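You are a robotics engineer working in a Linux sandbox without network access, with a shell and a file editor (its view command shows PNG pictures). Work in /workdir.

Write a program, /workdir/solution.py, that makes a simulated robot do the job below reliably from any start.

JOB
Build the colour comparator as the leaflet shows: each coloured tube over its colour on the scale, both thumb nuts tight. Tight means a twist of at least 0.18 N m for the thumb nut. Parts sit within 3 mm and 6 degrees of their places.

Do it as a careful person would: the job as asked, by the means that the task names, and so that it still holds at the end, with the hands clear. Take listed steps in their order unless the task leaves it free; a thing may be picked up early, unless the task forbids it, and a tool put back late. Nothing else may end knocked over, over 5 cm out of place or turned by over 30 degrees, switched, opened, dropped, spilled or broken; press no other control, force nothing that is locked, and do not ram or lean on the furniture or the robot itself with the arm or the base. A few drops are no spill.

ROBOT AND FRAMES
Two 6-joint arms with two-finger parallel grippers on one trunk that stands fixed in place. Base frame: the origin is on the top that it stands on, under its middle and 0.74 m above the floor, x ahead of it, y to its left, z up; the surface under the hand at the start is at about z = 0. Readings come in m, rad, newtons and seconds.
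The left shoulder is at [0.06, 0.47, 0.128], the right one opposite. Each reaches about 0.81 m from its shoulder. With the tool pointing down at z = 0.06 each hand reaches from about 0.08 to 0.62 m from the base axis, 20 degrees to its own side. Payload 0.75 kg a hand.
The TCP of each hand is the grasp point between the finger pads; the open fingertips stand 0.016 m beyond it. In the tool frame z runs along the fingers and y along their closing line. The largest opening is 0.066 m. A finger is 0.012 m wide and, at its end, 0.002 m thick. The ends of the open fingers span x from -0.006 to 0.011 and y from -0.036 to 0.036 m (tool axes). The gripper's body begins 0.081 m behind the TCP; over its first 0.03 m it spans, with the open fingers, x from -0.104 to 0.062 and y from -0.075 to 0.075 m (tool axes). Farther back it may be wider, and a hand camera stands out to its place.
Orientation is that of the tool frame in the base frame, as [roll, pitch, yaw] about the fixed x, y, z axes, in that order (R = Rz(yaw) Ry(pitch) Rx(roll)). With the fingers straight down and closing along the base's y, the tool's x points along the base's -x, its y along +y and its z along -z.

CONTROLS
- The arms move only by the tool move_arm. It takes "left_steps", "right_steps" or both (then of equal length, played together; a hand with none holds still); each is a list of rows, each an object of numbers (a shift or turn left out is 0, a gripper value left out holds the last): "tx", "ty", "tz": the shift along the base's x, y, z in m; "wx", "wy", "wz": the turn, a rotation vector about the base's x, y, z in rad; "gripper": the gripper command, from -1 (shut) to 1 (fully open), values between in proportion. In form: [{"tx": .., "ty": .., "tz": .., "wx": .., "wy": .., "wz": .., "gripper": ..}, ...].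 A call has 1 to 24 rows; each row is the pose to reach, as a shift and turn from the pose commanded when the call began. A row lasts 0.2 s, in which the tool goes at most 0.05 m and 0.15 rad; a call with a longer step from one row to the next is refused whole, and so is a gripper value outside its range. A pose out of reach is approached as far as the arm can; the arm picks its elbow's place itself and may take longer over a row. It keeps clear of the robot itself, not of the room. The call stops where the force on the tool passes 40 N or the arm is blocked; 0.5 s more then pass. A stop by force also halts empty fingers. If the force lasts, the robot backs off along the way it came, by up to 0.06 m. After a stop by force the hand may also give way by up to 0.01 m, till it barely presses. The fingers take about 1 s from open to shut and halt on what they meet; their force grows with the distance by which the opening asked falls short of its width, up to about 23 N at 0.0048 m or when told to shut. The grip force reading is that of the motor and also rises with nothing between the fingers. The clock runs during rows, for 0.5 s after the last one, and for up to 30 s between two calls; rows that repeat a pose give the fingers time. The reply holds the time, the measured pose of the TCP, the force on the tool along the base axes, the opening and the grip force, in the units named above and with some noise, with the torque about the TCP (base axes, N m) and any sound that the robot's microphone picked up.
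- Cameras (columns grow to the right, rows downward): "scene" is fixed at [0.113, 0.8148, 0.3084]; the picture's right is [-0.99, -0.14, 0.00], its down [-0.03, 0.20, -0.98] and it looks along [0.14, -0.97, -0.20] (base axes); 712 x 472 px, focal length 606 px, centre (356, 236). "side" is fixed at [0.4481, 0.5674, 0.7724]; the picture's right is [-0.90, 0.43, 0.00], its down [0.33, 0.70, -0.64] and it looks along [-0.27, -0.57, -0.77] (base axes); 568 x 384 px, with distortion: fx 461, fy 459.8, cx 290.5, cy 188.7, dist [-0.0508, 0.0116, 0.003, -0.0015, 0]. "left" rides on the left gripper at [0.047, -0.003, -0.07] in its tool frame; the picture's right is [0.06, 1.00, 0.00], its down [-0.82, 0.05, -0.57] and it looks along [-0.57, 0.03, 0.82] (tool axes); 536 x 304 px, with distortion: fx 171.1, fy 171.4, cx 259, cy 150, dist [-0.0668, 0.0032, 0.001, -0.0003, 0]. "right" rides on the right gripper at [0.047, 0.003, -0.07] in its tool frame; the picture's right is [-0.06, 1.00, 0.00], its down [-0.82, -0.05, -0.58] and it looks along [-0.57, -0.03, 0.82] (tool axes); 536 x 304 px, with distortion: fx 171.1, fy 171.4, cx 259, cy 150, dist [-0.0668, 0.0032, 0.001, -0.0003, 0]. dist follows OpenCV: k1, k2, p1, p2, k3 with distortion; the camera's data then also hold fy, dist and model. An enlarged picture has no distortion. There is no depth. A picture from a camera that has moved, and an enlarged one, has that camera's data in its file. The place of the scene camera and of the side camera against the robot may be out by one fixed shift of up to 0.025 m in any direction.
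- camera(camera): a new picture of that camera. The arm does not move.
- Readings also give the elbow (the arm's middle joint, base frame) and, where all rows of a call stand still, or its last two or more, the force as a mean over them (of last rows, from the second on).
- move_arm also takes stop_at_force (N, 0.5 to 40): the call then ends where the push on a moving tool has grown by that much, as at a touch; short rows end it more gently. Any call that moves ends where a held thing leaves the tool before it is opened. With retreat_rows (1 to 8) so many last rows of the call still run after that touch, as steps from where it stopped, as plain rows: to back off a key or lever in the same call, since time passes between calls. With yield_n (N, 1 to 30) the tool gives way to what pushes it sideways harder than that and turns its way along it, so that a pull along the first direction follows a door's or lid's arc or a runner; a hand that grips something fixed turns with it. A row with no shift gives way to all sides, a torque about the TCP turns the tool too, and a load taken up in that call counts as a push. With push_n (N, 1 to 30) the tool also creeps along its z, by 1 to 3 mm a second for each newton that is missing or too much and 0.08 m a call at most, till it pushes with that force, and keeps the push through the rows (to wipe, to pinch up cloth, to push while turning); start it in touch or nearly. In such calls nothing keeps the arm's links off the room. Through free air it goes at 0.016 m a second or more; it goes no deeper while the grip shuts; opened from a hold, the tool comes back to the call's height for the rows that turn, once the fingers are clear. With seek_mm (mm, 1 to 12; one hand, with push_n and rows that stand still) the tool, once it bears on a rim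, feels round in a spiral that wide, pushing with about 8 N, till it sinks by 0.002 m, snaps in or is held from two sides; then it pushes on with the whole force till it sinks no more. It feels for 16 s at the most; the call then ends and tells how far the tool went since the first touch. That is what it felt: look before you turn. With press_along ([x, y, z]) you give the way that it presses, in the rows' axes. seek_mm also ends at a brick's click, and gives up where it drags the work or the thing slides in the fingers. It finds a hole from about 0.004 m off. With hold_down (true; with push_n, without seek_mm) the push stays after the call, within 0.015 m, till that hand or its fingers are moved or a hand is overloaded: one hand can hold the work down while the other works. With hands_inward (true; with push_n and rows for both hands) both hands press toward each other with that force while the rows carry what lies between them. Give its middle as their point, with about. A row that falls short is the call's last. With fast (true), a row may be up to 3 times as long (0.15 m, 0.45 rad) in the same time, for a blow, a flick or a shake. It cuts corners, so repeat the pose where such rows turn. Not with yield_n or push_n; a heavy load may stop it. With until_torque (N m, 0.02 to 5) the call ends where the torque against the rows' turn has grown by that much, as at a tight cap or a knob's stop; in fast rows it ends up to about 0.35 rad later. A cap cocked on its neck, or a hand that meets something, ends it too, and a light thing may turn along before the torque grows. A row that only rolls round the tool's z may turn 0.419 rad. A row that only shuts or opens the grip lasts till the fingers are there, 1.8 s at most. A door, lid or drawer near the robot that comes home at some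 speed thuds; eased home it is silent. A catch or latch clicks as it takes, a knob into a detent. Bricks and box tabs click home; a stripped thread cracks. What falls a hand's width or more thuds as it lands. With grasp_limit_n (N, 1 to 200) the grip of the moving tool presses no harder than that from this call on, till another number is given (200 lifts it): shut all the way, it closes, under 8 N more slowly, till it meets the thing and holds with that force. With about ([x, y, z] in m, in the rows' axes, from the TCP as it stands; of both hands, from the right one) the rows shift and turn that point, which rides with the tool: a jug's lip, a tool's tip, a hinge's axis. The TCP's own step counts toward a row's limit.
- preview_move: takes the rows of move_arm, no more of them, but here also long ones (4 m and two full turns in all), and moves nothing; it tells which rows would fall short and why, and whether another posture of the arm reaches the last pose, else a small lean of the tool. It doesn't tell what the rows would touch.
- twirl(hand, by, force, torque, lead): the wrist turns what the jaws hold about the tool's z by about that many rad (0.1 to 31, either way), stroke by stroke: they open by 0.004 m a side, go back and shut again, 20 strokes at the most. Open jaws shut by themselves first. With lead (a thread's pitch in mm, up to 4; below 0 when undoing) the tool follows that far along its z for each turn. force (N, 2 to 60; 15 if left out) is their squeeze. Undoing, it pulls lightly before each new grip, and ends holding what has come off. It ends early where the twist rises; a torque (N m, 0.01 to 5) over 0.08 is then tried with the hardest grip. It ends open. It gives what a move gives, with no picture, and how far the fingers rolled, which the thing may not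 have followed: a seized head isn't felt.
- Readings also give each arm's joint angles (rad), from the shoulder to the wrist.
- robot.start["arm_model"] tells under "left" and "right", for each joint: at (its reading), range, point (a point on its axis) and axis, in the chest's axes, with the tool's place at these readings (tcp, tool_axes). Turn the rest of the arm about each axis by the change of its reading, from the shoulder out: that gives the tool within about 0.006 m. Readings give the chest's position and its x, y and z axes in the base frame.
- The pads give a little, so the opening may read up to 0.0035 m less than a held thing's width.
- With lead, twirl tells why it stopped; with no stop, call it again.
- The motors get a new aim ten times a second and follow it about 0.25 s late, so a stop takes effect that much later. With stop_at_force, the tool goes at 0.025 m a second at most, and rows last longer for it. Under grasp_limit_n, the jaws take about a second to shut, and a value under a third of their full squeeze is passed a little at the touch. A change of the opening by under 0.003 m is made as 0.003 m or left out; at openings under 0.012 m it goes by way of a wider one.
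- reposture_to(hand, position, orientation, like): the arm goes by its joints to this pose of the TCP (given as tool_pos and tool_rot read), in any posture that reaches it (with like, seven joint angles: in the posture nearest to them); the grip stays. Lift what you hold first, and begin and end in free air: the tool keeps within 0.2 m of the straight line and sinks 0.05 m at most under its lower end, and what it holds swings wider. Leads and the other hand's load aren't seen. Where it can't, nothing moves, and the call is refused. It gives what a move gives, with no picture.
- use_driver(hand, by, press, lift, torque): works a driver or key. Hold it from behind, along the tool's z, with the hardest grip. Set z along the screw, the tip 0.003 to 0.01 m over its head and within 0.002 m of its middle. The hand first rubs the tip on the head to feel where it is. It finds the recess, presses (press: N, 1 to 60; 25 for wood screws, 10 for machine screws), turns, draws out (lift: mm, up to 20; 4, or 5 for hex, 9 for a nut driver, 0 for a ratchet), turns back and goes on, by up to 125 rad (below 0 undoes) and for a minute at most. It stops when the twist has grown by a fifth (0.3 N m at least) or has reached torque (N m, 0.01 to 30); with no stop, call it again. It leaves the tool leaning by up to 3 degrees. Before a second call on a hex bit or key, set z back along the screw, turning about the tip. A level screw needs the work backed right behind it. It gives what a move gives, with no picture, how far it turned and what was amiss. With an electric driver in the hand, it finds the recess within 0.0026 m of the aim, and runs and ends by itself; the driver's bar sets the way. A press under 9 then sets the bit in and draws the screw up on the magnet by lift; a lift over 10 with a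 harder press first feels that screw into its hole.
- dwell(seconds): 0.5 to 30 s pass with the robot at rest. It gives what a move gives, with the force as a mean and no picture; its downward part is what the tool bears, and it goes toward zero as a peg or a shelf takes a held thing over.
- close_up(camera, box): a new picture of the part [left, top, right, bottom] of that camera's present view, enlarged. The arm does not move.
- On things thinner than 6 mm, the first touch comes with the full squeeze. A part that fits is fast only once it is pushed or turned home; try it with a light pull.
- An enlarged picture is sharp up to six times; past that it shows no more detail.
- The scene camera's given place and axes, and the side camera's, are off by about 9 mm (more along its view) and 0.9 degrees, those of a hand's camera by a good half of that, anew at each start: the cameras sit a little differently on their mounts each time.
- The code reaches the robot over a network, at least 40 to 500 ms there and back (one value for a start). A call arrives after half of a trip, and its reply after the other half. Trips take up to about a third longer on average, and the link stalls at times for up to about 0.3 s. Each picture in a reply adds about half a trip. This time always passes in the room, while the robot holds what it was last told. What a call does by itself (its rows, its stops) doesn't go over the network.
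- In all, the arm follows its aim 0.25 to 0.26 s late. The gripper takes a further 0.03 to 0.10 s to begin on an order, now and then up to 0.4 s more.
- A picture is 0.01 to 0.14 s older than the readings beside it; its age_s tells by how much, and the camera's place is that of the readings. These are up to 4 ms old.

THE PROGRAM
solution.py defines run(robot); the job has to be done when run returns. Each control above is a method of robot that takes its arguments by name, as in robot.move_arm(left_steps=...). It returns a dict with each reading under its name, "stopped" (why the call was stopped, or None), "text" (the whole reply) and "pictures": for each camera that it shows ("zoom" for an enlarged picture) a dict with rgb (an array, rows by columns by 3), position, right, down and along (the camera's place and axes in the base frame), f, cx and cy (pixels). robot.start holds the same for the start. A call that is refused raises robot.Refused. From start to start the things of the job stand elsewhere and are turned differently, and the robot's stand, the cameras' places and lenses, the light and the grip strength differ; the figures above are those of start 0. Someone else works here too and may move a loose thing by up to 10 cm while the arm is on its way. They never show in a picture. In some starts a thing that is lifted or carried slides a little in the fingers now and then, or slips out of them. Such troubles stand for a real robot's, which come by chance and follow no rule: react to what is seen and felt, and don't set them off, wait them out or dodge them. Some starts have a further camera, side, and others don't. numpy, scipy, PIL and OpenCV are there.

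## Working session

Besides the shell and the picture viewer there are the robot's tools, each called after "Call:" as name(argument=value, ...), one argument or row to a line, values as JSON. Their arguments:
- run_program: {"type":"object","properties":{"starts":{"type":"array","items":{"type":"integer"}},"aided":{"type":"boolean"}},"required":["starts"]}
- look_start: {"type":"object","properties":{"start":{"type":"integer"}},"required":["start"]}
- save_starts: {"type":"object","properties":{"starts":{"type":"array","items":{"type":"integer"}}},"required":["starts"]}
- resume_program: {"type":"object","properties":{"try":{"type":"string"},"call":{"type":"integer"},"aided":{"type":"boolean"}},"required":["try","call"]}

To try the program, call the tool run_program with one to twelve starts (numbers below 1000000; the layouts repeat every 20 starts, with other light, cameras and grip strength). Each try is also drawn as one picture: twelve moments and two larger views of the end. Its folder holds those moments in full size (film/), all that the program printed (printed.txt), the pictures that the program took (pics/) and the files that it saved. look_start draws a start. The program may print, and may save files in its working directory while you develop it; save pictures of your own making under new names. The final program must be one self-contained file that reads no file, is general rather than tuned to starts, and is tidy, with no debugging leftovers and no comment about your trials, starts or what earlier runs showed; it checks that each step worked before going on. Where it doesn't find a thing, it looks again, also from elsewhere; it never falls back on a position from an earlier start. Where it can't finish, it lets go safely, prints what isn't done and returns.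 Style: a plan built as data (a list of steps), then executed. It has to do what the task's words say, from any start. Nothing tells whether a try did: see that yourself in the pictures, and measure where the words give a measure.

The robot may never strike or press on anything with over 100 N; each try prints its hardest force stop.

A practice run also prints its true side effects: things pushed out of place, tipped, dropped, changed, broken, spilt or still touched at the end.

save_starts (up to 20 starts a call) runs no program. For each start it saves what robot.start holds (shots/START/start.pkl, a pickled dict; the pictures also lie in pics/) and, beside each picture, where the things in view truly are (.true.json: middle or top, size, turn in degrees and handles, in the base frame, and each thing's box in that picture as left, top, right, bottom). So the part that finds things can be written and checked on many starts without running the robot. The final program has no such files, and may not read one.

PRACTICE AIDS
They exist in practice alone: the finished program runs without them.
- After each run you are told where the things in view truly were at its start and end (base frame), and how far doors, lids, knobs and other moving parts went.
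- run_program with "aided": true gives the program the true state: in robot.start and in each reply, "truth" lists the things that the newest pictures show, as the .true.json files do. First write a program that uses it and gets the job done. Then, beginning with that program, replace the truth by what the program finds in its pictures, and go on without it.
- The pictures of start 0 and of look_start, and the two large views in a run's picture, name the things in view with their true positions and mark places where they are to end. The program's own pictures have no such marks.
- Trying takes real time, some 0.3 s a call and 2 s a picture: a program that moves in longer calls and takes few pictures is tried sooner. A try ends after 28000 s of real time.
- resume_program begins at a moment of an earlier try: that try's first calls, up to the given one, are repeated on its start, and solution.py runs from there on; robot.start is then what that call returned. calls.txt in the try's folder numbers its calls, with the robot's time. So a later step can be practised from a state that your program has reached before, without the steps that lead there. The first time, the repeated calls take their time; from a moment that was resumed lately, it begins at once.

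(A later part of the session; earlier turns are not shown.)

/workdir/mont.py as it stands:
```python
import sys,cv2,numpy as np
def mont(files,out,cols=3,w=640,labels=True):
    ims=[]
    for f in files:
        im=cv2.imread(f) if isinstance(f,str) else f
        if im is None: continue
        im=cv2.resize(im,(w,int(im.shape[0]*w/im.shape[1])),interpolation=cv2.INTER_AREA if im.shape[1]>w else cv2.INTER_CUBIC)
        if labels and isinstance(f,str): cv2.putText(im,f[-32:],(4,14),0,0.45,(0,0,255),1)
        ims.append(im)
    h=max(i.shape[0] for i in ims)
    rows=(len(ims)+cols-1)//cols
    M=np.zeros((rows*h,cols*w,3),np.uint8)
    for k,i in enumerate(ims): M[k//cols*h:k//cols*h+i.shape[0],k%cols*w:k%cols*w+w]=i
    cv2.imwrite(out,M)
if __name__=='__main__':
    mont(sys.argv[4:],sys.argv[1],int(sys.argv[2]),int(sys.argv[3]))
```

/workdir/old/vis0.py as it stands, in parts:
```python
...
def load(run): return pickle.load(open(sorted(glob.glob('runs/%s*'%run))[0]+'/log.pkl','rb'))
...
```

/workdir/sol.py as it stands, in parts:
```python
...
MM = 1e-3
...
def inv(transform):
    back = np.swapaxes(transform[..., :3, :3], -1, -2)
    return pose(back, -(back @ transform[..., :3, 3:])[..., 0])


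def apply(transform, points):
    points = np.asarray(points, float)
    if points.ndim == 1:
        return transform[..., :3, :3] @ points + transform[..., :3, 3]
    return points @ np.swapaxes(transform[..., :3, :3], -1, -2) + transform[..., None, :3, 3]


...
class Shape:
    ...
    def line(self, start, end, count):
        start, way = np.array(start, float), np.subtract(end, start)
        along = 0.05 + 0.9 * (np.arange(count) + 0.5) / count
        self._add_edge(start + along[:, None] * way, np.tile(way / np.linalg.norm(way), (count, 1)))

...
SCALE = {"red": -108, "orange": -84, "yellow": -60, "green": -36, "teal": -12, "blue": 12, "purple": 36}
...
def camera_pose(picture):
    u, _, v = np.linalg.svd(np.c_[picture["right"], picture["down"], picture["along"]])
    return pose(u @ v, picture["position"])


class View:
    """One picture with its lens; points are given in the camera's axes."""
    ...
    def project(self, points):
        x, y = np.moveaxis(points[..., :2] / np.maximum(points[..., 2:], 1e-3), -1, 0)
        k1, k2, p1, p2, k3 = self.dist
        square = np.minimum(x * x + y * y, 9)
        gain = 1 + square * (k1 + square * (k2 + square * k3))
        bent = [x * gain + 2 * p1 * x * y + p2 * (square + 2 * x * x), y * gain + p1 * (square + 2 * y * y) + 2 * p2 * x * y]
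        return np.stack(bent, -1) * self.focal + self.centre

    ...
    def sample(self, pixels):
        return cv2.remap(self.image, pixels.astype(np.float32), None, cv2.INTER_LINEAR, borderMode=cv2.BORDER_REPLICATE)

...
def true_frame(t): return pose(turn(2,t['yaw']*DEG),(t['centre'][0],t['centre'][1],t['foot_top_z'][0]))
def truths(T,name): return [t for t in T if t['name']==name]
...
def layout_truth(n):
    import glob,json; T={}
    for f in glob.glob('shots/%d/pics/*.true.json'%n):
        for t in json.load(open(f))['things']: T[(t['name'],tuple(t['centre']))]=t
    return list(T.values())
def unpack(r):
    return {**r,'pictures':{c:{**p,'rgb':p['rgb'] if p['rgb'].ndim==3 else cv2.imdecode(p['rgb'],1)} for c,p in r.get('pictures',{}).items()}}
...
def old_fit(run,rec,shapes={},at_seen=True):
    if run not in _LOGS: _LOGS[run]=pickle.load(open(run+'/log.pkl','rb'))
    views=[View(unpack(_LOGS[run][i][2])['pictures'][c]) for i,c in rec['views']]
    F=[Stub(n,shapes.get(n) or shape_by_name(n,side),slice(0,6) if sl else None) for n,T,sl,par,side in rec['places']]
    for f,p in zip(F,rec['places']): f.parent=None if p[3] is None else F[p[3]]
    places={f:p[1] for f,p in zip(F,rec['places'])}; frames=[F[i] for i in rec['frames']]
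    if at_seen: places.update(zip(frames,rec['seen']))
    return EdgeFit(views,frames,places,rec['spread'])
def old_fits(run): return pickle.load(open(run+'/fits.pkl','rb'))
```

Call:
run_program(
  starts=[20,21,22,23,24,25,26,27,28,29],
  aided=true,
)

```text
start 20: the program ran to its end; ended at 54 s after 24 calls; force stops 0; side effects: none; picture: runs/018_start20/film.png
truly, at the start (base frame, m): comparator block middle [0.275, -0.053, 0.057], turned -99.0 degrees; red standard tube middle [0.232, 0.264, 0.04], turned -60.0 degrees; orange standard tube middle [0.155, 0.277, 0.04], turned -60.0 degrees; yellow standard tube middle [0.284, 0.294, 0.04], turned -60.0 degrees; green standard tube middle [0.205, 0.191, 0.04], turned -60.0 degrees; teal standard tube middle [0.257, 0.221, 0.04], turned -60.0 degrees; blue standard tube middle [0.18, 0.234, 0.04], turned -60.0 degrees; purple standard tube middle [0.207, 0.307, 0.04], turned -60.0 degrees; long sample cell middle [0.259, 0.337, 0.064], turned -60.0 degrees; long sample cell middle [0.309, 0.251, 0.064], turned -60.0 degrees; milky screen middle [0.331, -0.308, 0.029], turned 179.0 degrees; top bar middle [0.332, -0.26, 0.018], turned 179.0 degrees; thumb nut middle [0.219, -0.402, 0.008], turned 1.0 degrees; thumb nut middle [0.404, -0.057, 0.008], turned 106.0 degrees; tube block middle [0.232, 0.264, 0.014], turned -60.0 degrees; parts rest middle [0.331, -0.283, 0.01], turned 179.0 degrees
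truly, at the end (base frame, m): comparator block middle [0.275, -0.053, 0.057], turned -99.0 degrees; red standard tube middle [0.232, 0.264, 0.04], turned -60.0 degrees; orange standard tube middle [0.155, 0.277, 0.04], turned -60.0 degrees; yellow standard tube middle [0.284, 0.294, 0.04], turned -60.0 degrees; green standard tube middle [0.205, 0.191, 0.04], turned -60.0 degrees; teal standard tube middle [0.257, 0.221, 0.04], turned -60.0 degrees; blue standard tube middle [0.18, 0.234, 0.04], turned -60.0 degrees; purple standard tube middle [0.207, 0.307, 0.04], turned -60.0 degrees; long sample cell middle [0.259, 0.337, 0.064], turned -60.0 degrees; long sample cell middle [0.309, 0.251, 0.064], turned -60.0 degrees; milky screen middle [0.331, -0.308, 0.029], turned 179.0 degrees; top bar middle [0.332, -0.26, 0.018], turned 179.0 degrees; thumb nut middle [0.219, -0.402, 0.008], turned 1.0 degrees; thumb nut middle [0.404, -0.057, 0.008], turned 106.0 degrees; parts rest middle [0.331, -0.283, 0.01], turned 179.0 degrees; tube block middle [0.232, 0.264, 0.014], turned -60.0 degrees
calls 24 cpu 1

start 21: the program ran to its end; ended at 50 s after 24 calls; force stops 0; side effects: none; picture: runs/018_start21/film.png
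truly, at the start (base frame, m): comparator block middle [0.306, -0.033, 0.057], turned -59.0 degrees; red standard tube middle [0.293, 0.246, 0.04], turned -103.0 degrees; orange standard tube middle [0.245, 0.308, 0.04], turned -103.0 degrees; yellow standard tube middle [0.351, 0.233, 0.04], turned -103.0 degrees; green standard tube middle [0.223, 0.21, 0.04], turned -103.0 degrees; teal standard tube middle [0.282, 0.197, 0.04], turned -103.0 degrees; blue standard tube middle [0.234, 0.259, 0.04], turned -103.0 degrees; purple standard tube middle [0.304, 0.295, 0.04], turned -103.0 degrees; long sample cell middle [0.362, 0.282, 0.064], turned -103.0 degrees; long sample cell middle [0.34, 0.184, 0.064], turned -103.0 degrees; milky screen middle [0.364, -0.33, 0.029], turned 177.0 degrees; top bar middle [0.367, -0.282, 0.018], turned 177.0 degrees; thumb nut middle [0.327, -0.388, 0.008], turned -12.0 degrees; thumb nut middle [0.516, -0.426, 0.008], turned 24.0 degrees; tube block middle [0.293, 0.246, 0.014], turned -103.0 degrees; parts rest middle [0.366, -0.305, 0.01], turned 177.0 degrees
truly, at the end (base frame, m): comparator block middle [0.306, -0.033, 0.057], turned -59.0 degrees; red standard tube middle [0.293, 0.246, 0.04], turned -103.0 degrees; orange standard tube middle [0.245, 0.308, 0.04], turned -103.0 degrees; yellow standard tube middle [0.351, 0.233, 0.04], turned -103.0 degrees; green standard tube middle [0.223, 0.21, 0.04], turned -103.0 degrees; teal standard tube middle [0.282, 0.197, 0.04], turned -103.0 degrees; blue standard tube middle [0.234, 0.259, 0.04], turned -103.0 degrees; purple standard tube middle [0.304, 0.295, 0.04], turned -103.0 degrees; long sample cell middle [0.362, 0.282, 0.064], turned -103.0 degrees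; long sample cell middle [0.34, 0.184, 0.064], turned -103.0 degrees; milky screen middle [0.364, -0.33, 0.029], turned 177.0 degrees; top bar middle [0.367, -0.282, 0.018], turned 177.0 degrees; thumb nut middle [0.327, -0.388, 0.008], turned -12.0 degrees; thumb nut middle [0.516, -0.426, 0.008], turned 24.0 degrees; parts rest middle [0.366, -0.305, 0.01], turned 177.0 degrees; tube block middle [0.293, 0.246, 0.014], turned -103.0 degrees
calls 24 cpu 1

start 22: the program ran to its end; ended at 49 s after 24 calls; force stops 0; side effects: none; picture: runs/018_start22/film.png
truly, at the start (base frame, m): comparator block middle [0.239, -0.06, 0.057], turned 46.0 degrees; red standard tube middle [0.303, 0.243, 0.04], turned -96.0 degrees; orange standard tube middle [0.248, 0.299, 0.04], turned -96.0 degrees; yellow standard tube middle [0.362, 0.237, 0.04], turned -96.0 degrees; green standard tube middle [0.238, 0.2, 0.04], turned -96.0 degrees; teal standard tube middle [0.297, 0.193, 0.04], turned -96.0 degrees; blue standard tube middle [0.243, 0.249, 0.04], turned -96.0 degrees; purple standard tube middle [0.308, 0.293, 0.04], turned -96.0 degrees; long sample cell middle [0.368, 0.286, 0.064], turned -96.0 degrees; long sample cell middle [0.357, 0.187, 0.064], turned -96.0 degrees; milky screen middle [0.297, -0.278, 0.029], turned -179.0 degrees; top bar middle [0.296, -0.23, 0.018], turned -179.0 degrees; thumb nut middle [0.215, -0.348, 0.008], turned 56.0 degrees; thumb nut middle [0.305, -0.343, 0.008], turned -146.0 degrees; tube block middle [0.303, 0.243, 0.014], turned -96.0 degrees; parts rest middle [0.296, -0.253, 0.01], turned -179.0 degrees
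truly, at the end (base frame, m): comparator block middle [0.239, -0.06, 0.057], turned 46.0 degrees; red standard tube middle [0.303, 0.243, 0.04], turned -96.0 degrees; orange standard tube middle [0.248, 0.299, 0.04], turned -96.0 degrees; yellow standard tube middle [0.362, 0.237, 0.04], turned -96.0 degrees; green standard tube middle [0.238, 0.2, 0.04], turned -96.0 degrees; teal standard tube middle [0.297, 0.193, 0.04], turned -96.0 degrees; blue standard tube middle [0.243, 0.249, 0.04], turned -96.0 degrees; purple standard tube middle [0.308, 0.293, 0.04], turned -96.0 degrees; long sample cell middle [0.368, 0.286, 0.064], turned -96.0 degrees; long sample cell middle [0.357, 0.187, 0.064], turned -96.0 degrees; milky screen middle [0.297, -0.278, 0.029], turned -179.0 degrees; top bar middle [0.296, -0.23, 0.018], turned -179.0 degrees; thumb nut middle [0.215, -0.348, 0.008], turned 56.0 degrees; thumb nut middle [0.305, -0.343, 0.008], turned -146.0 degrees; tube block middle [0.303, 0.243, 0.014], turned -96.0 degrees; parts rest middle [0.296, -0.253, 0.01], turned -179.0 degrees
calls 24 cpu 1

start 23: the program ran to its end; ended at 55 s after 24 calls; force stops 0; side effects: none; picture: runs/018_start23/film.png
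truly, at the start (base frame, m): comparator block middle [0.279, -0.042, 0.057], turned -118.0 degrees; red standard tube middle [0.207, 0.26, 0.04], turned -124.0 degrees; orange standard tube middle [0.185, 0.335, 0.04], turned -124.0 degrees; yellow standard tube middle [0.257, 0.226, 0.04], turned -124.0 degrees; green standard tube middle [0.13, 0.252, 0.04], turned -124.0 degrees; teal standard tube middle [0.179, 0.218, 0.04], turned -124.0 degrees; blue standard tube middle [0.158, 0.293, 0.04], turned -124.0 degrees; purple standard tube middle [0.235, 0.301, 0.04], turned -124.0 degrees; long sample cell middle [0.285, 0.268, 0.064], turned -124.0 degrees; long sample cell middle [0.229, 0.185, 0.064], turned -124.0 degrees; milky screen middle [0.313, -0.281, 0.029], turned 179.0 degrees; top bar middle [0.313, -0.233, 0.018], turned 179.0 degrees; thumb nut middle [0.452, -0.443, 0.008], turned -168.0 degrees; thumb nut middle [0.201, -0.353, 0.008], turned -160.0 degrees; tube block middle [0.207, 0.26, 0.014], turned -124.0 degrees; parts rest middle [0.313, -0.256, 0.01], turned 179.0 degrees
truly, at the end (base frame, m): comparator block middle [0.279, -0.042, 0.057], turned -118.0 degrees; red standard tube middle [0.207, 0.26, 0.04], turned -124.0 degrees; orange standard tube middle [0.185, 0.335, 0.04], turned -124.0 degrees; yellow standard tube middle [0.257, 0.226, 0.04], turned -124.0 degrees; green standard tube middle [0.13, 0.252, 0.04], turned -124.0 degrees; teal standard tube middle [0.179, 0.218, 0.04], turned -124.0 degrees; blue standard tube middle [0.158, 0.293, 0.04], turned -124.0 degrees; purple standard tube middle [0.235, 0.301, 0.04], turned -124.0 degrees; long sample cell middle [0.285, 0.268, 0.064], turned -124.0 degrees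; long sample cell middle [0.229, 0.185, 0.064], turned -124.0 degrees; milky screen middle [0.313, -0.281, 0.029], turned 179.0 degrees; top bar middle [0.313, -0.233, 0.018], turned 179.0 degrees; thumb nut middle [0.452, -0.443, 0.008], turned -168.0 degrees; thumb nut middle [0.201, -0.353, 0.008], turned -160.0 degrees; parts rest middle [0.313, -0.256, 0.01], turned 179.0 degrees; tube block middle [0.207, 0.26, 0.014], turned -124.0 degrees
calls 24 cpu 1

start 24: the program ran to its end; ended at 52 s after 24 calls; force stops 0; side effects: none; picture: runs/018_start24/film.png
truly, at the start (base frame, m): comparator block middle [0.222, -0.105, 0.057], turned -81.0 degrees; red standard tube middle [0.356, 0.183, 0.04], turned -104.0 degrees; orange standard tube middle [0.309, 0.245, 0.04], turned -104.0 degrees; yellow standard tube middle [0.414, 0.169, 0.04], turned -104.0 degrees; green standard tube middle [0.286, 0.148, 0.04], turned -104.0 degrees; teal standard tube middle [0.344, 0.134, 0.04], turned -104.0 degrees; blue standard tube middle [0.298, 0.197, 0.04], turned -104.0 degrees; purple standard tube middle [0.368, 0.231, 0.04], turned -104.0 degrees; long sample cell middle [0.426, 0.217, 0.064], turned -104.0 degrees; long sample cell middle [0.402, 0.12, 0.064], turned -104.0 degrees; milky screen middle [0.38, -0.343, 0.029], turned 180.0 degrees; top bar middle [0.38, -0.295, 0.018], turned 180.0 degrees; thumb nut middle [0.385, -0.221, 0.008], turned -113.0 degrees; thumb nut middle [0.16, -0.342, 0.008], turned -84.0 degrees; tube block middle [0.356, 0.183, 0.014], turned -104.0 degrees; parts rest middle [0.38, -0.318, 0.01], turned 180.0 degrees
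truly, at the end (base frame, m): comparator block middle [0.222, -0.105, 0.057], turned -81.0 degrees; red standard tube middle [0.356, 0.183, 0.04], turned -104.0 degrees; orange standard tube middle [0.309, 0.245, 0.04], turned -104.0 degrees; yellow standard tube middle [0.414, 0.169, 0.04], turned -104.0 degrees; green standard tube middle [0.286, 0.148, 0.04], turned -104.0 degrees; teal standard tube middle [0.344, 0.134, 0.04], turned -104.0 degrees; blue standard tube middle [0.298, 0.197, 0.04], turned -104.0 degrees; purple standard tube middle [0.368, 0.231, 0.04], turned -104.0 degrees; long sample cell middle [0.426, 0.217, 0.064], turned -104.0 degrees; long sample cell middle [0.402, 0.12, 0.064], turned -104.0 degrees; milky screen middle [0.38, -0.343, 0.029], turned 180.0 degrees; top bar middle [0.38, -0.295, 0.018], turned 180.0 degrees; thumb nut middle [0.385, -0.221, 0.008], turned -113.0 degrees; thumb nut middle [0.16, -0.342, 0.008], turned -84.0 degrees; parts rest middle [0.38, -0.318, 0.01], turned 180.0 degrees; tube block middle [0.356, 0.183, 0.014], turned -104.0 degrees
calls 24 cpu 1

start 25: the program ran to its end; ended at 47 s after 24 calls; force stops 0; side effects: none; picture: runs/018_start25/film.png
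truly, at the start (base frame, m): comparator block middle [0.323, 0.108, 0.057], turned -127.0 degrees; red standard tube middle [0.367, 0.375, 0.04], turned -84.0 degrees; orange standard tube middle [0.302, 0.418, 0.04], turned -84.0 degrees; yellow standard tube middle [0.427, 0.382, 0.04], turned -84.0 degrees; green standard tube middle [0.313, 0.319, 0.04], turned -84.0 degrees; teal standard tube middle [0.373, 0.326, 0.04], turned -84.0 degrees; blue standard tube middle [0.307, 0.368, 0.04], turned -84.0 degrees; purple standard tube middle [0.361, 0.425, 0.04], turned -84.0 degrees; long sample cell middle [0.421, 0.432, 0.064], turned -84.0 degrees; long sample cell middle [0.432, 0.332, 0.064], turned -84.0 degrees; milky screen middle [0.341, -0.205, 0.029], turned -180.0 degrees; top bar middle [0.341, -0.157, 0.018], turned -180.0 degrees; thumb nut middle [0.414, -0.364, 0.008], turned 14.0 degrees; thumb nut middle [0.426, -0.075, 0.008], turned 170.0 degrees; tube block middle [0.367, 0.375, 0.014], turned -84.0 degrees; sample bottle middle [0.698, -0.43, 0.068], turned -105.0 degrees
truly, at the end (base frame, m): comparator block middle [0.323, 0.108, 0.057], turned -127.0 degrees; red standard tube middle [0.367, 0.375, 0.04], turned -84.0 degrees; orange standard tube middle [0.302, 0.418, 0.04], turned -84.0 degrees; yellow standard tube middle [0.427, 0.382, 0.04], turned -84.0 degrees; green standard tube middle [0.313, 0.319, 0.04], turned -84.0 degrees; teal standard tube middle [0.373, 0.326, 0.04], turned -84.0 degrees; blue standard tube middle [0.307, 0.368, 0.04], turned -84.0 degrees; purple standard tube middle [0.361, 0.425, 0.04], turned -84.0 degrees; long sample cell middle [0.421, 0.432, 0.064], turned -84.0 degrees; long sample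 cell middle [0.432, 0.332, 0.064], turned -84.0 degrees; milky screen middle [0.341, -0.205, 0.029], turned -180.0 degrees; top bar middle [0.341, -0.157, 0.018], turned -180.0 degrees; thumb nut middle [0.414, -0.364, 0.008], turned 14.0 degrees; thumb nut middle [0.426, -0.075, 0.008], turned 170.0 degrees; tube block middle [0.367, 0.375, 0.014], turned -84.0 degrees; parts rest middle [0.341, -0.18, 0.01], turned -180.0 degrees
calls 24 cpu 1

start 26: the program ran to its end; ended at 49 s after 24 calls; force stops 0; side effects: none; picture: runs/018_start26/film.png
truly, at the start (base frame, m): comparator block middle [0.426, 0.161, 0.057], turned -90.0 degrees; red standard tube middle [0.263, 0.214, 0.04], turned -109.0 degrees; orange standard tube middle [0.223, 0.281, 0.04], turned -109.0 degrees; yellow standard tube middle [0.319, 0.194, 0.04], turned -109.0 degrees; green standard tube middle [0.189, 0.187, 0.04], turned -109.0 degrees; teal standard tube middle [0.246, 0.167, 0.04], turned -109.0 degrees; blue standard tube middle [0.206, 0.234, 0.04], turned -109.0 degrees; purple standard tube middle [0.279, 0.261, 0.04], turned -109.0 degrees; long sample cell middle [0.336, 0.241, 0.064], turned -109.0 degrees; long sample cell middle [0.303, 0.147, 0.064], turned -109.0 degrees; milky screen middle [0.252, -0.119, 0.029], turned -158.0 degrees; top bar middle [0.234, -0.075, 0.018], turned -158.0 degrees; thumb nut middle [0.241, -0.289, 0.008], turned 47.0 degrees; thumb nut middle [0.196, -0.21, 0.008], turned -132.0 degrees; parts rest middle [0.243, -0.096, 0.01], turned -158.0 degrees; tube block middle [0.263, 0.214, 0.014], turned -109.0 degrees
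truly, at the end (base frame, m): comparator block middle [0.426, 0.161, 0.057], turned -90.0 degrees; red standard tube middle [0.263, 0.214, 0.04], turned -109.0 degrees; orange standard tube middle [0.223, 0.281, 0.04], turned -109.0 degrees; yellow standard tube middle [0.319, 0.194, 0.04], turned -109.0 degrees; green standard tube middle [0.189, 0.187, 0.04], turned -109.0 degrees; teal standard tube middle [0.246, 0.167, 0.04], turned -109.0 degrees; blue standard tube middle [0.206, 0.234, 0.04], turned -109.0 degrees; purple standard tube middle [0.279, 0.261, 0.04], turned -109.0 degrees; long sample cell middle [0.336, 0.241, 0.064], turned -109.0 degrees; long sample cell middle [0.303, 0.147, 0.064], turned -109.0 degrees; milky screen middle [0.252, -0.119, 0.029], turned -158.0 degrees; top bar middle [0.234, -0.075, 0.018], turned -158.0 degrees; thumb nut middle [0.241, -0.289, 0.008], turned 47.0 degrees; thumb nut middle [0.196, -0.21, 0.008], turned -132.0 degrees; tube block middle [0.263, 0.214, 0.014], turned -109.0 degrees; parts rest middle [0.243, -0.096, 0.01], turned -158.0 degrees
calls 24 cpu 1

start 27: the program ran to its end; ended at 50 s after 24 calls; force stops 0; side effects: none; picture: runs/018_start27/film.png
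truly, at the start (base frame, m): comparator block middle [0.207, 0.013, 0.057], turned -134.0 degrees; red standard tube middle [0.253, 0.272, 0.04], turned -74.0 degrees; orange standard tube middle [0.181, 0.303, 0.04], turned -74.0 degrees; yellow standard tube middle [0.31, 0.289, 0.04], turned -74.0 degrees; green standard tube middle [0.209, 0.207, 0.04], turned -74.0 degrees; teal standard tube middle [0.267, 0.224, 0.04], turned -74.0 degrees; blue standard tube middle [0.195, 0.255, 0.04], turned -74.0 degrees; purple standard tube middle [0.238, 0.32, 0.04], turned -74.0 degrees; long sample cell middle [0.296, 0.337, 0.064], turned -74.0 degrees; long sample cell middle [0.324, 0.241, 0.064], turned -74.0 degrees; milky screen middle [0.262, -0.331, 0.029], turned 166.0 degrees; top bar middle [0.274, -0.284, 0.018], turned 166.0 degrees; thumb nut middle [0.26, -0.414, 0.008], turned 142.0 degrees; thumb nut middle [0.281, -0.16, 0.008], turned 101.0 degrees; tube block middle [0.253, 0.272, 0.014], turned -74.0 degrees; leaflet middle [0.567, 0.063, 0.133], turned -88.0 degrees
truly, at the end (base frame, m): comparator block middle [0.207, 0.013, 0.057], turned -134.0 degrees; red standard tube middle [0.253, 0.272, 0.04], turned -74.0 degrees; orange standard tube middle [0.181, 0.303, 0.04], turned -74.0 degrees; yellow standard tube middle [0.31, 0.289, 0.04], turned -74.0 degrees; green standard tube middle [0.209, 0.207, 0.04], turned -74.0 degrees; teal standard tube middle [0.267, 0.224, 0.04], turned -74.0 degrees; blue standard tube middle [0.195, 0.255, 0.04], turned -74.0 degrees; purple standard tube middle [0.238, 0.32, 0.04], turned -74.0 degrees; long sample cell middle [0.296, 0.337, 0.064], turned -74.0 degrees; long sample cell middle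 [0.324, 0.241, 0.064], turned -74.0 degrees; milky screen middle [0.262, -0.331, 0.029], turned 166.0 degrees; top bar middle [0.274, -0.284, 0.018], turned 166.0 degrees; thumb nut middle [0.26, -0.414, 0.008], turned 142.0 degrees; thumb nut middle [0.281, -0.16, 0.008], turned 101.0 degrees; parts rest middle [0.269, -0.306, 0.01], turned 166.0 degrees; tube block middle [0.253, 0.272, 0.014], turned -74.0 degrees
calls 24 cpu 1

start 28: the program ran to its end; ended at 46 s after 24 calls; force stops 0; side effects: none; picture: runs/018_start28/film.png
truly, at the start (base frame, m): comparator block middle [0.33, -0.034, 0.057], turned -30.0 degrees; red standard tube middle [0.244, 0.284, 0.04], turned -113.0 degrees; orange standard tube middle [0.208, 0.354, 0.04], turned -113.0 degrees; yellow standard tube middle [0.299, 0.261, 0.04], turned -113.0 degrees; green standard tube middle [0.169, 0.262, 0.04], turned -113.0 degrees; teal standard tube middle [0.224, 0.238, 0.04], turned -113.0 degrees; blue standard tube middle [0.189, 0.308, 0.04], turned -113.0 degrees; purple standard tube middle [0.263, 0.33, 0.04], turned -113.0 degrees; long sample cell middle [0.319, 0.307, 0.064], turned -113.0 degrees; long sample cell middle [0.279, 0.215, 0.064], turned -113.0 degrees; milky screen middle [0.335, -0.319, 0.029], turned -171.0 degrees; top bar middle [0.328, -0.272, 0.018], turned -171.0 degrees; thumb nut middle [0.203, -0.422, 0.008], turned 16.0 degrees; thumb nut middle [0.449, -0.406, 0.008], turned 88.0 degrees; tube block middle [0.244, 0.284, 0.014], turned -113.0 degrees; parts rest middle [0.331, -0.294, 0.01], turned -171.0 degrees
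truly, at the end (base frame, m): comparator block middle [0.33, -0.034, 0.057], turned -30.0 degrees; red standard tube middle [0.244, 0.284, 0.04], turned -113.0 degrees; orange standard tube middle [0.208, 0.354, 0.04], turned -113.0 degrees; yellow standard tube middle [0.299, 0.261, 0.04], turned -113.0 degrees; green standard tube middle [0.169, 0.262, 0.04], turned -113.0 degrees; teal standard tube middle [0.224, 0.238, 0.04], turned -113.0 degrees; blue standard tube middle [0.189, 0.308, 0.04], turned -113.0 degrees; purple standard tube middle [0.263, 0.33, 0.04], turned -113.0 degrees; long sample cell middle [0.319, 0.307, 0.064], turned -113.0 degrees; long sample cell middle [0.279, 0.215, 0.064], turned -113.0 degrees; milky screen middle [0.335, -0.319, 0.029], turned -171.0 degrees; top bar middle [0.328, -0.272, 0.018], turned -171.0 degrees; thumb nut middle [0.203, -0.422, 0.008], turned 16.0 degrees; thumb nut middle [0.449, -0.406, 0.008], turned 88.0 degrees; tube block middle [0.244, 0.284, 0.014], turned -113.0 degrees; parts rest middle [0.331, -0.294, 0.01], turned -171.0 degrees
calls 24 cpu 1

start 29: the program ran to its end; ended at 49 s after 24 calls; force stops 0; side effects: none; picture: runs/018_start29/film.png
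truly, at the start (base frame, m): comparator block middle [0.193, -0.062, 0.057], turned -93.0 degrees; red standard tube middle [0.152, 0.228, 0.04], turned -85.0 degrees; orange standard tube middle [0.088, 0.272, 0.04], turned -85.0 degrees; yellow standard tube middle [0.212, 0.233, 0.04], turned -85.0 degrees; green standard tube middle [0.097, 0.173, 0.04], turned -85.0 degrees; teal standard tube middle [0.157, 0.178, 0.04], turned -85.0 degrees; blue standard tube middle [0.092, 0.222, 0.04], turned -85.0 degrees; purple standard tube middle [0.148, 0.278, 0.04], turned -85.0 degrees; long sample cell middle [0.207, 0.283, 0.064], turned -85.0 degrees; long sample cell middle [0.216, 0.184, 0.064], turned -85.0 degrees; milky screen middle [0.204, -0.362, 0.029], turned 169.0 degrees; top bar middle [0.213, -0.315, 0.018], turned 169.0 degrees; thumb nut middle [0.102, -0.179, 0.008], turned -46.0 degrees; thumb nut middle [0.308, -0.041, 0.008], turned -39.0 degrees; leaflet middle [0.502, -0.038, 0.133], turned -98.0 degrees; tube block middle [0.152, 0.228, 0.014], turned -85.0 degrees
truly, at the end (base frame, m): comparator block middle [0.193, -0.062, 0.057], turned -93.0 degrees; red standard tube middle [0.152, 0.228, 0.04], turned -85.0 degrees; orange standard tube middle [0.088, 0.272, 0.04], turned -85.0 degrees; yellow standard tube middle [0.212, 0.233, 0.04], turned -85.0 degrees; green standard tube middle [0.097, 0.173, 0.04], turned -85.0 degrees; teal standard tube middle [0.157, 0.178, 0.04], turned -85.0 degrees; blue standard tube middle [0.092, 0.222, 0.04], turned -85.0 degrees; purple standard tube middle [0.148, 0.278, 0.04], turned -85.0 degrees; long sample cell middle [0.207, 0.283, 0.064], turned -85.0 degrees; long sample cell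 middle [0.216, 0.184, 0.064], turned -85.0 degrees; milky screen middle [0.204, -0.362, 0.029], turned 169.0 degrees; top bar middle [0.213, -0.315, 0.018], turned 169.0 degrees; thumb nut middle [0.102, -0.179, 0.008], turned -46.0 degrees; thumb nut middle [0.308, -0.041, 0.008], turned -39.0 degrees; parts rest middle [0.209, -0.337, 0.01], turned 169.0 degrees; tube block middle [0.152, 0.228, 0.014], turned -85.0 degrees
calls 24 cpu 1
```

```bash
cd /workdir && cat > dev/sv.py <<'E'
import sys; sys.path.insert(0,'.')
from sol import *
def survey(n,run='018'):
    d='runs/%s_start%d'%(run,n); L=pickle.load(open(d+'/log.pkl','rb')); out=pickle.load(open(d+'/survey.pkl','rb'))
    for o in out: o['pic']=unpack(L[o['call']][2])['pictures'][o['arm']]
    return out
E
python3 - <<'E'
from dev.sv import *
from mont import mont
ims=[o['pic']['rgb'][:,:,::-1] for n in (24,26,29) for o in survey(n)]
mont(ims,'v/a.png',4,500)
E
```

```text
(no output)
```

View /workdir/v/a.png

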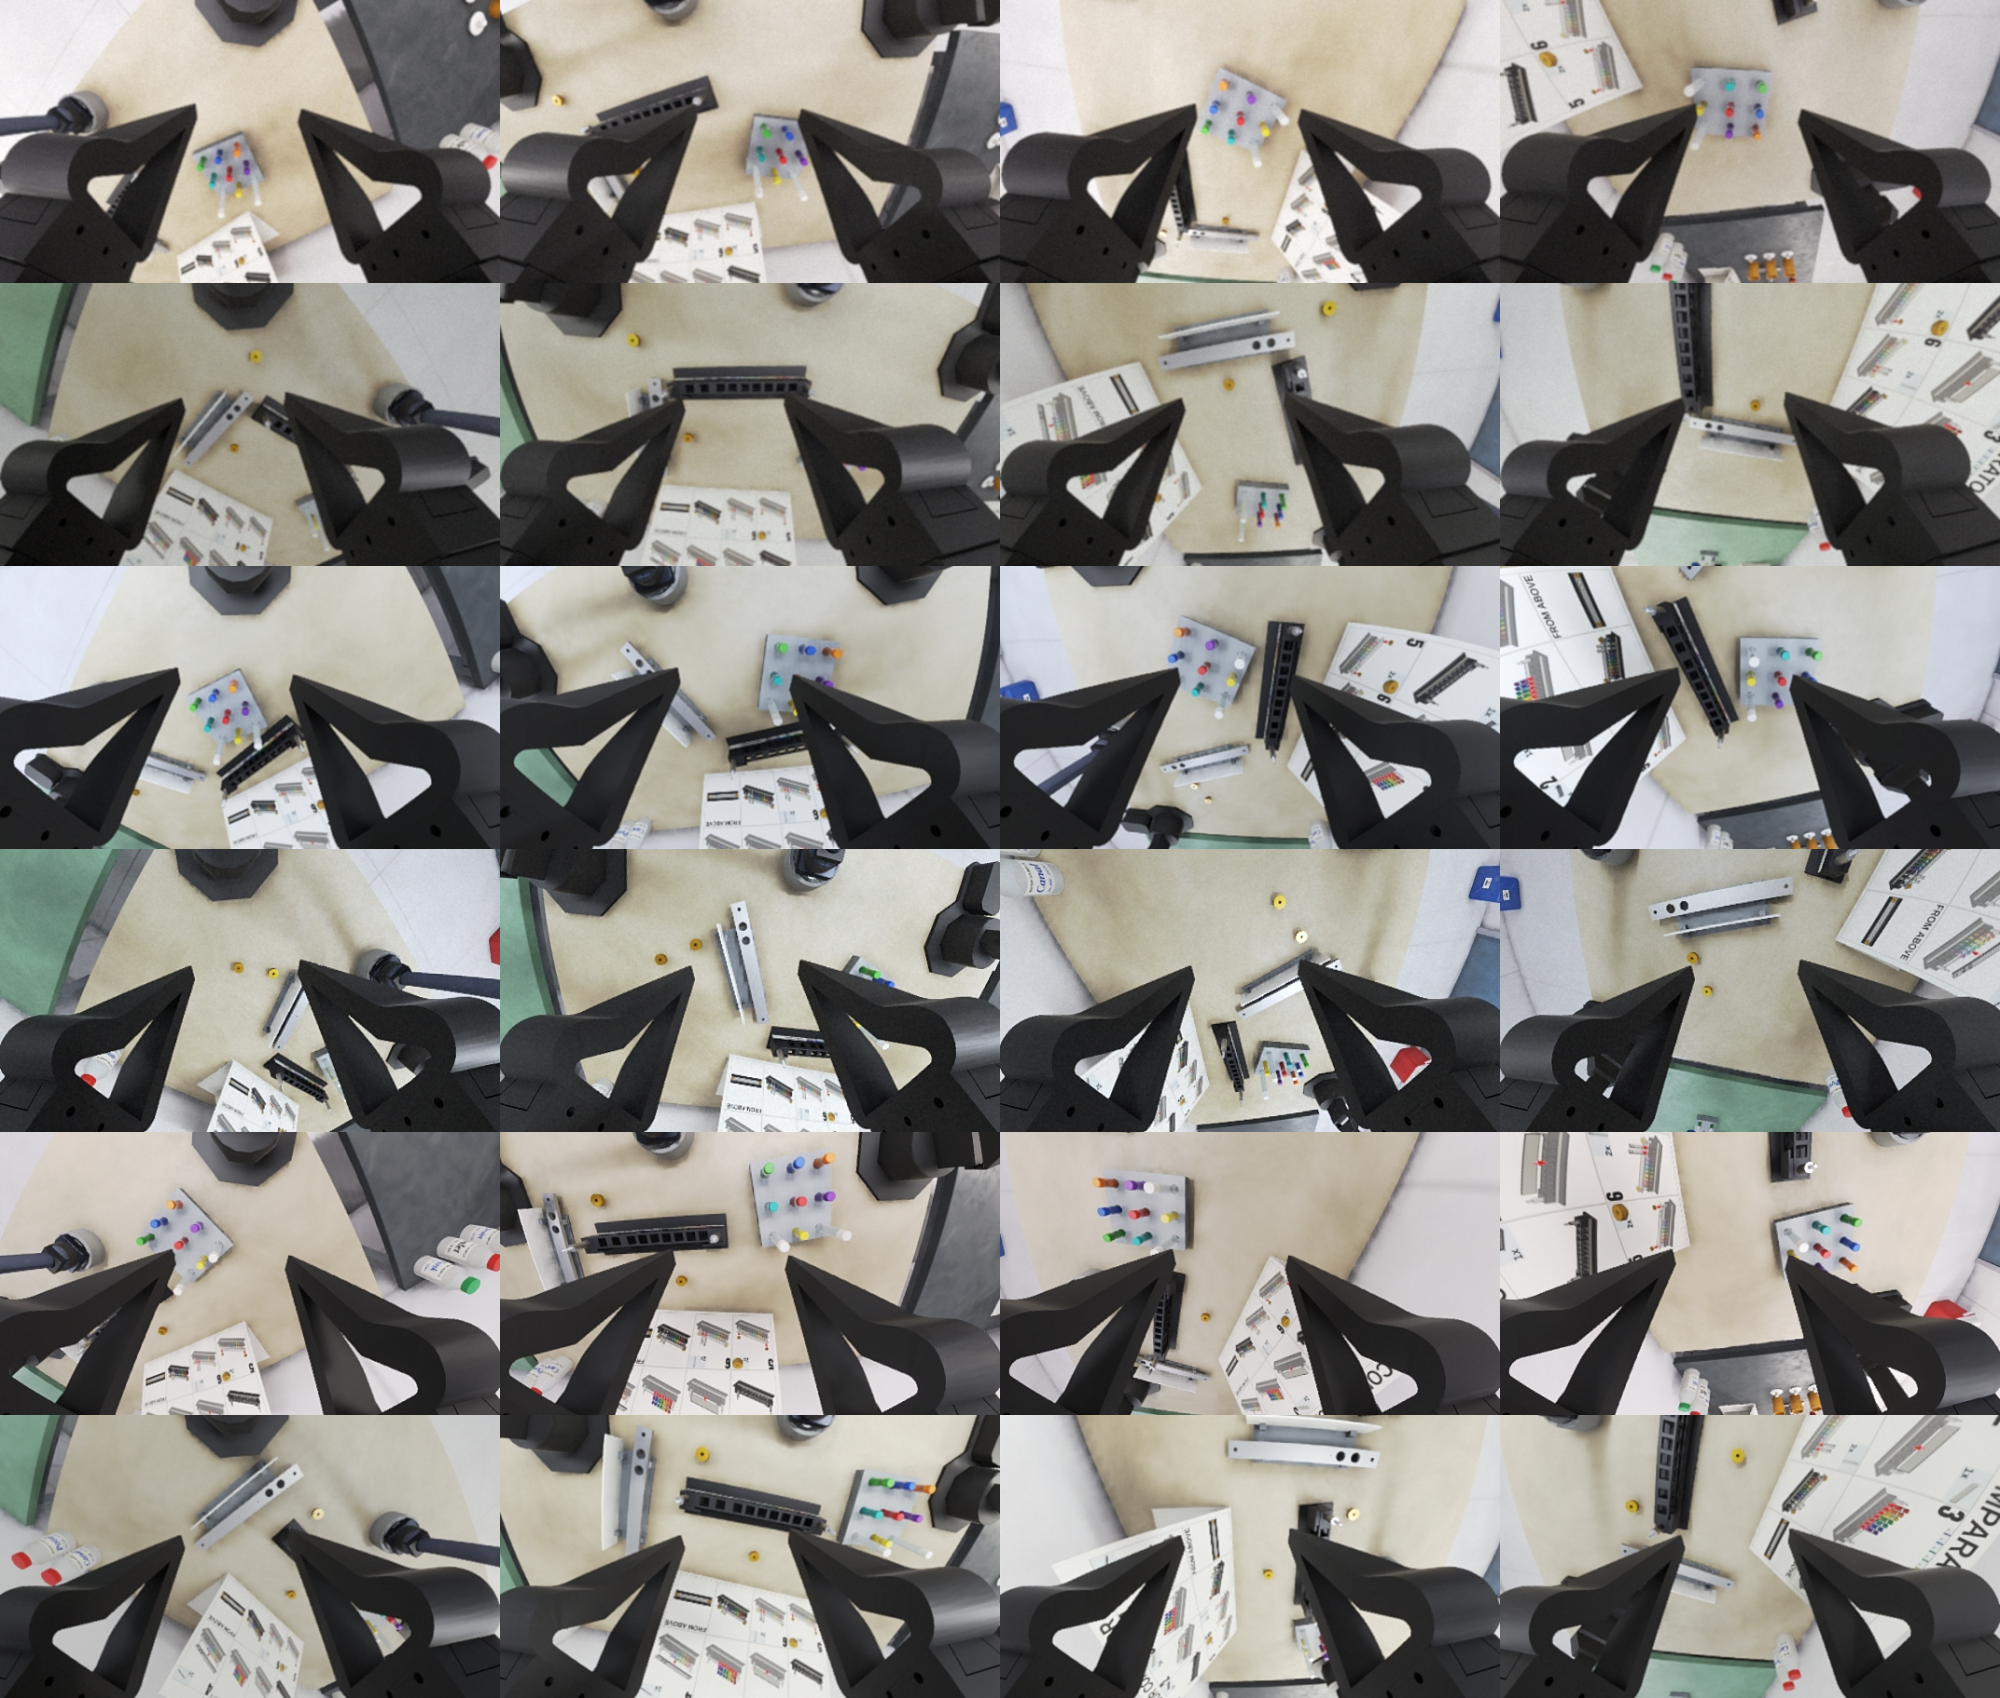

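```bash
cd /workdir && python3 - <<'E'
from dev.sv import *
from mont import mont
import json
ims=[]
for n,cam in ((9,'scene'),(14,'scene'),(8,'scene'),(17,'scene')):
    st=pickle.load(open('shots/%d/start.pkl'%n,'rb')); p=st['pictures'][cam]; v=View(p); T=layout_truth(n); t=truths(T,'leaflet')[0]
    if n==9: print(t, truths(T,'parts rest'), truths(T,'sample bottle'))
    P=inv(camera_pose(p))@true_frame(t); im=cv2.resize(p['rgb'][:,:,::-1],None,fx=2,fy=2)
    c=[(x,y,z) for x in (-210,210) for y,z in ((-96.5,0),(96.5,0),(56,265),(96.5,265))]
    u=((v.project(apply(P,np.array(c)*MM))+.5)*2).astype(int)
    for a,b in ((0,1),(0,2),(1,3),(2,3),(4,5),(4,6),(5,7),(6,7),(0,4),(1,5),(2,6),(3,7)): cv2.line(im,tuple(u[a]),tuple(u[b]),(255,0,255),1)
    ims.append(im)
mont(ims,'v/a.png',2,900)
E
```

```text
{'name': 'leaflet', 'centre': [0.502, -0.038, 0.133], 'size': [0.42, 0.193, 0.265], 'yaw': -98.0, 'tilt': 0, 'foot_top_z': [0.0, 0.265], 'box': [-27, 87, 233, 275]} [] []
```

View /workdir/v/a.png

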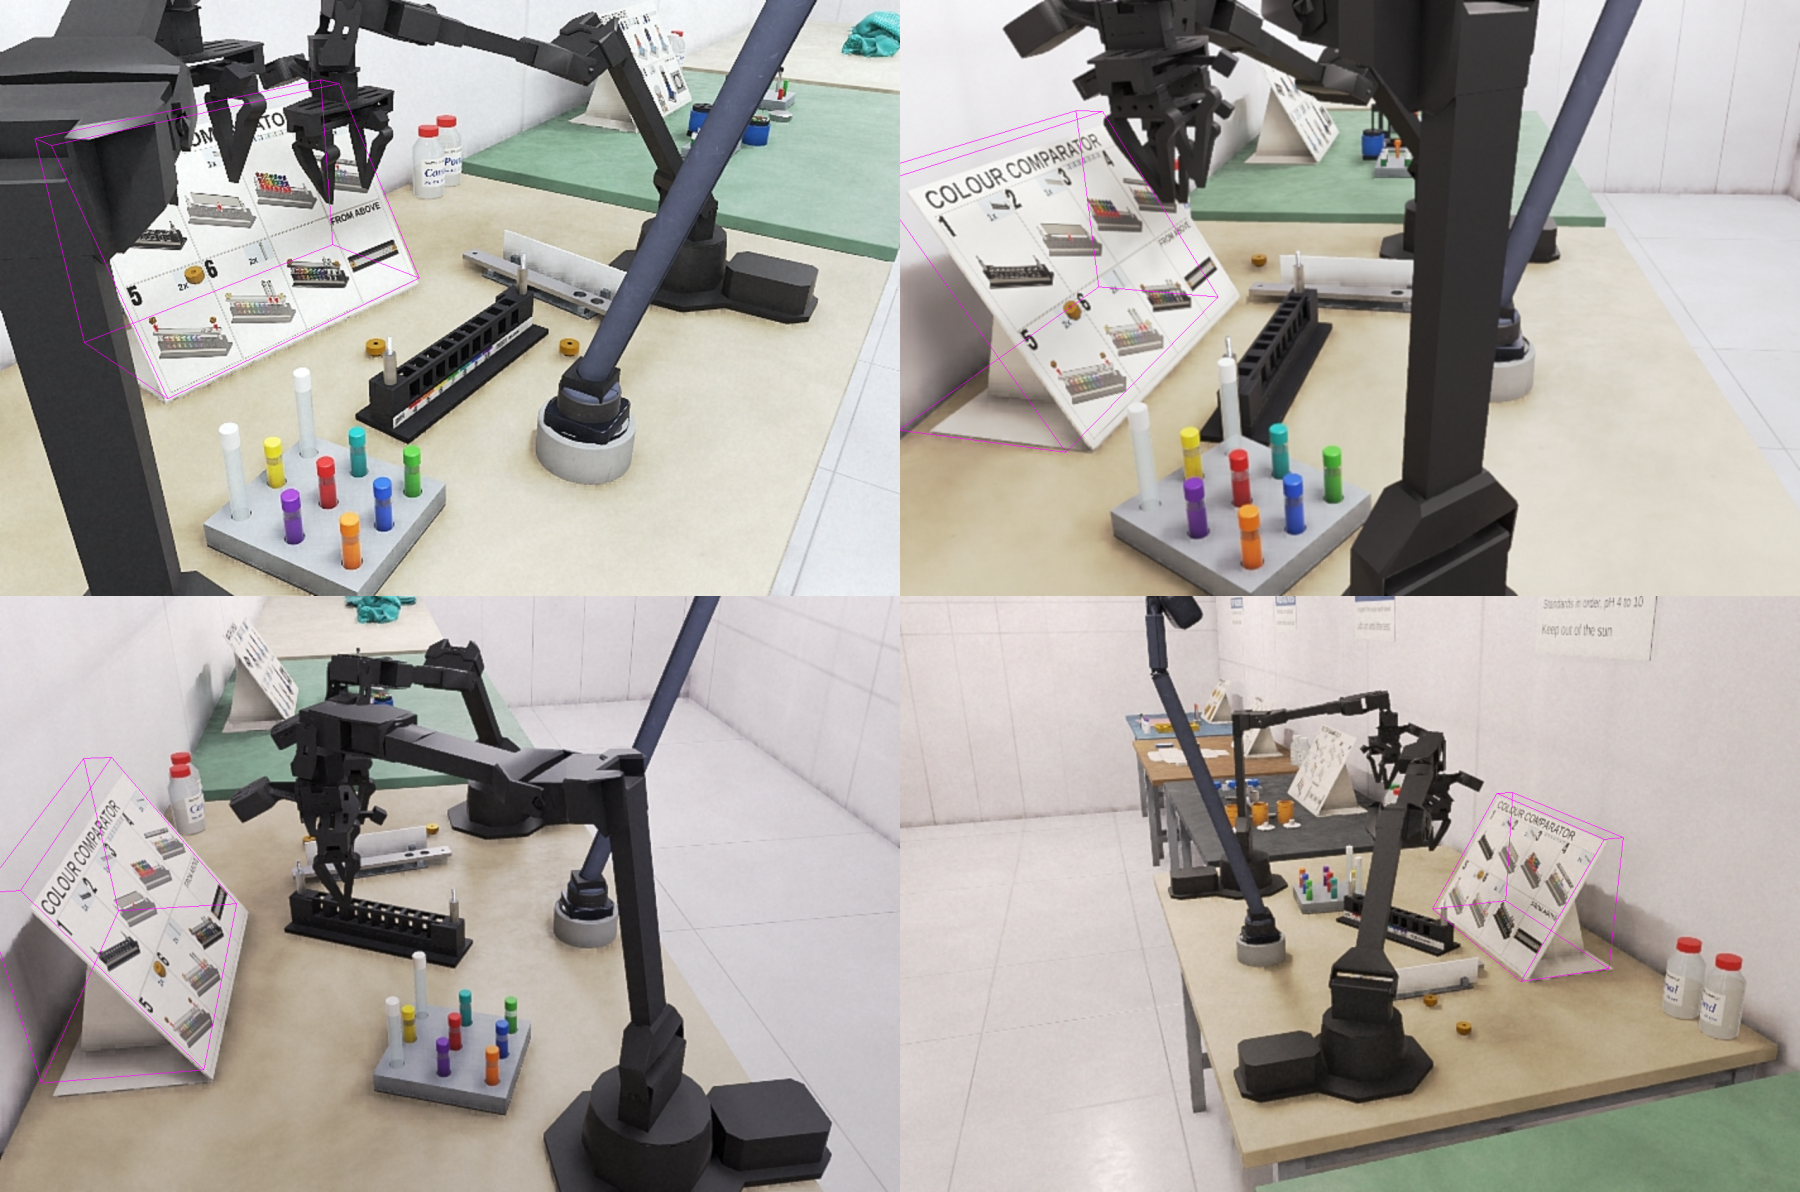

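```bash
cd /workdir && python3 - <<'E'
from dev.sv import *
from mont import mont
import glob
def rect(v,P,o,ex,ey,nx,ny,k=3):
    a,b=np.meshgrid(np.arange(nx*k)/k,np.arange(ny*k)/k)
    X=(np.array(o)+a[...,None]*np.array(ex)+b[...,None]*np.array(ey))*MM
    return v.sample(v.project(apply(P,X.reshape(-1,3))).reshape(ny*k,nx*k,2))[:,:,::-1].astype(np.uint8).copy()
best=[];rests=[]
for run in ('runs/012_start9','runs/013_start9','runs/017_start9'):
    for r in old_fits(run):
        for i,T,a in zip(r['frames'],r['seen'],r['ag']):
            n=r['places'][i][0]; eye=inv(T)[:3,3]
            if n=='block' and a[0]>0.7: best.append((eye[1]/np.linalg.norm(eye)**2,run,r,T))
            if n=='rest' and len(r['views'])==2 and len(r['frames'])==3: rests.append((run,r,T))
best.sort(key=lambda b:b[0]); ims=[]
for s,run,r,T in best[:40:14]:
    v=old_fit(run,r).views[0]; im=rect(v,T,(-150,-14,60),(1,0,0),(0,0,-1),300,60,5)
    for z in range(0,60,10): cv2.putText(im,str(z),(0,(60-z)*5),0,0.5,(0,0,255))
    for x in SCALE.values(): cv2.line(im,((x+150)*5,290),((x+150)*5,300),(0,0,255))
    print(inv(T)[:3,3]); ims.append(im)
mont(ims,'v/a.png',1,1500)
ims=[]
for run,r,T in rests[:2]:
    v=old_fit(run,r).views[1]; ims.append(cv2.resize(v.image[:,:,::-1].astype(np.uint8),None,fx=2,fy=2,interpolation=cv2.INTER_CUBIC))
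    for x in range(-120,121,20):
        for y in range(-20,81,20):
            u=((v.project(apply(T,np.array([x,y,4.])*MM))+.5)*2).astype(int); cv2.circle(ims[-1],tuple(u),3 if x==0 or y==0 else 2,(0,0,255) if x>=0 else (255,0,0),-1)
mont(ims,'v/b.png',2,950)
a=cv2.imread('v/a.png');b=cv2.imread('v/b.png'); M=np.zeros((a.shape[0]+b.shape[0],1900,3),np.uint8); M[:a.shape[0],:1500]=a; M[a.shape[0]:]=b; cv2.imwrite('v/a.png',M)
print(truths(survey(20)[4]['truth'],'parts rest'))
E
```

```text
[ 0.11 -0.14  0.11]
[ 0.02 -0.04  0.23]
[ 0.   -0.02  0.19]
[{'name': 'parts rest', 'centre': [0.331, -0.283, 0.01], 'size': [0.2, 0.085, 0.02], 'yaw': 179.0, 'tilt': 0, 'foot_top_z': [0.0, 0.02]}]
```

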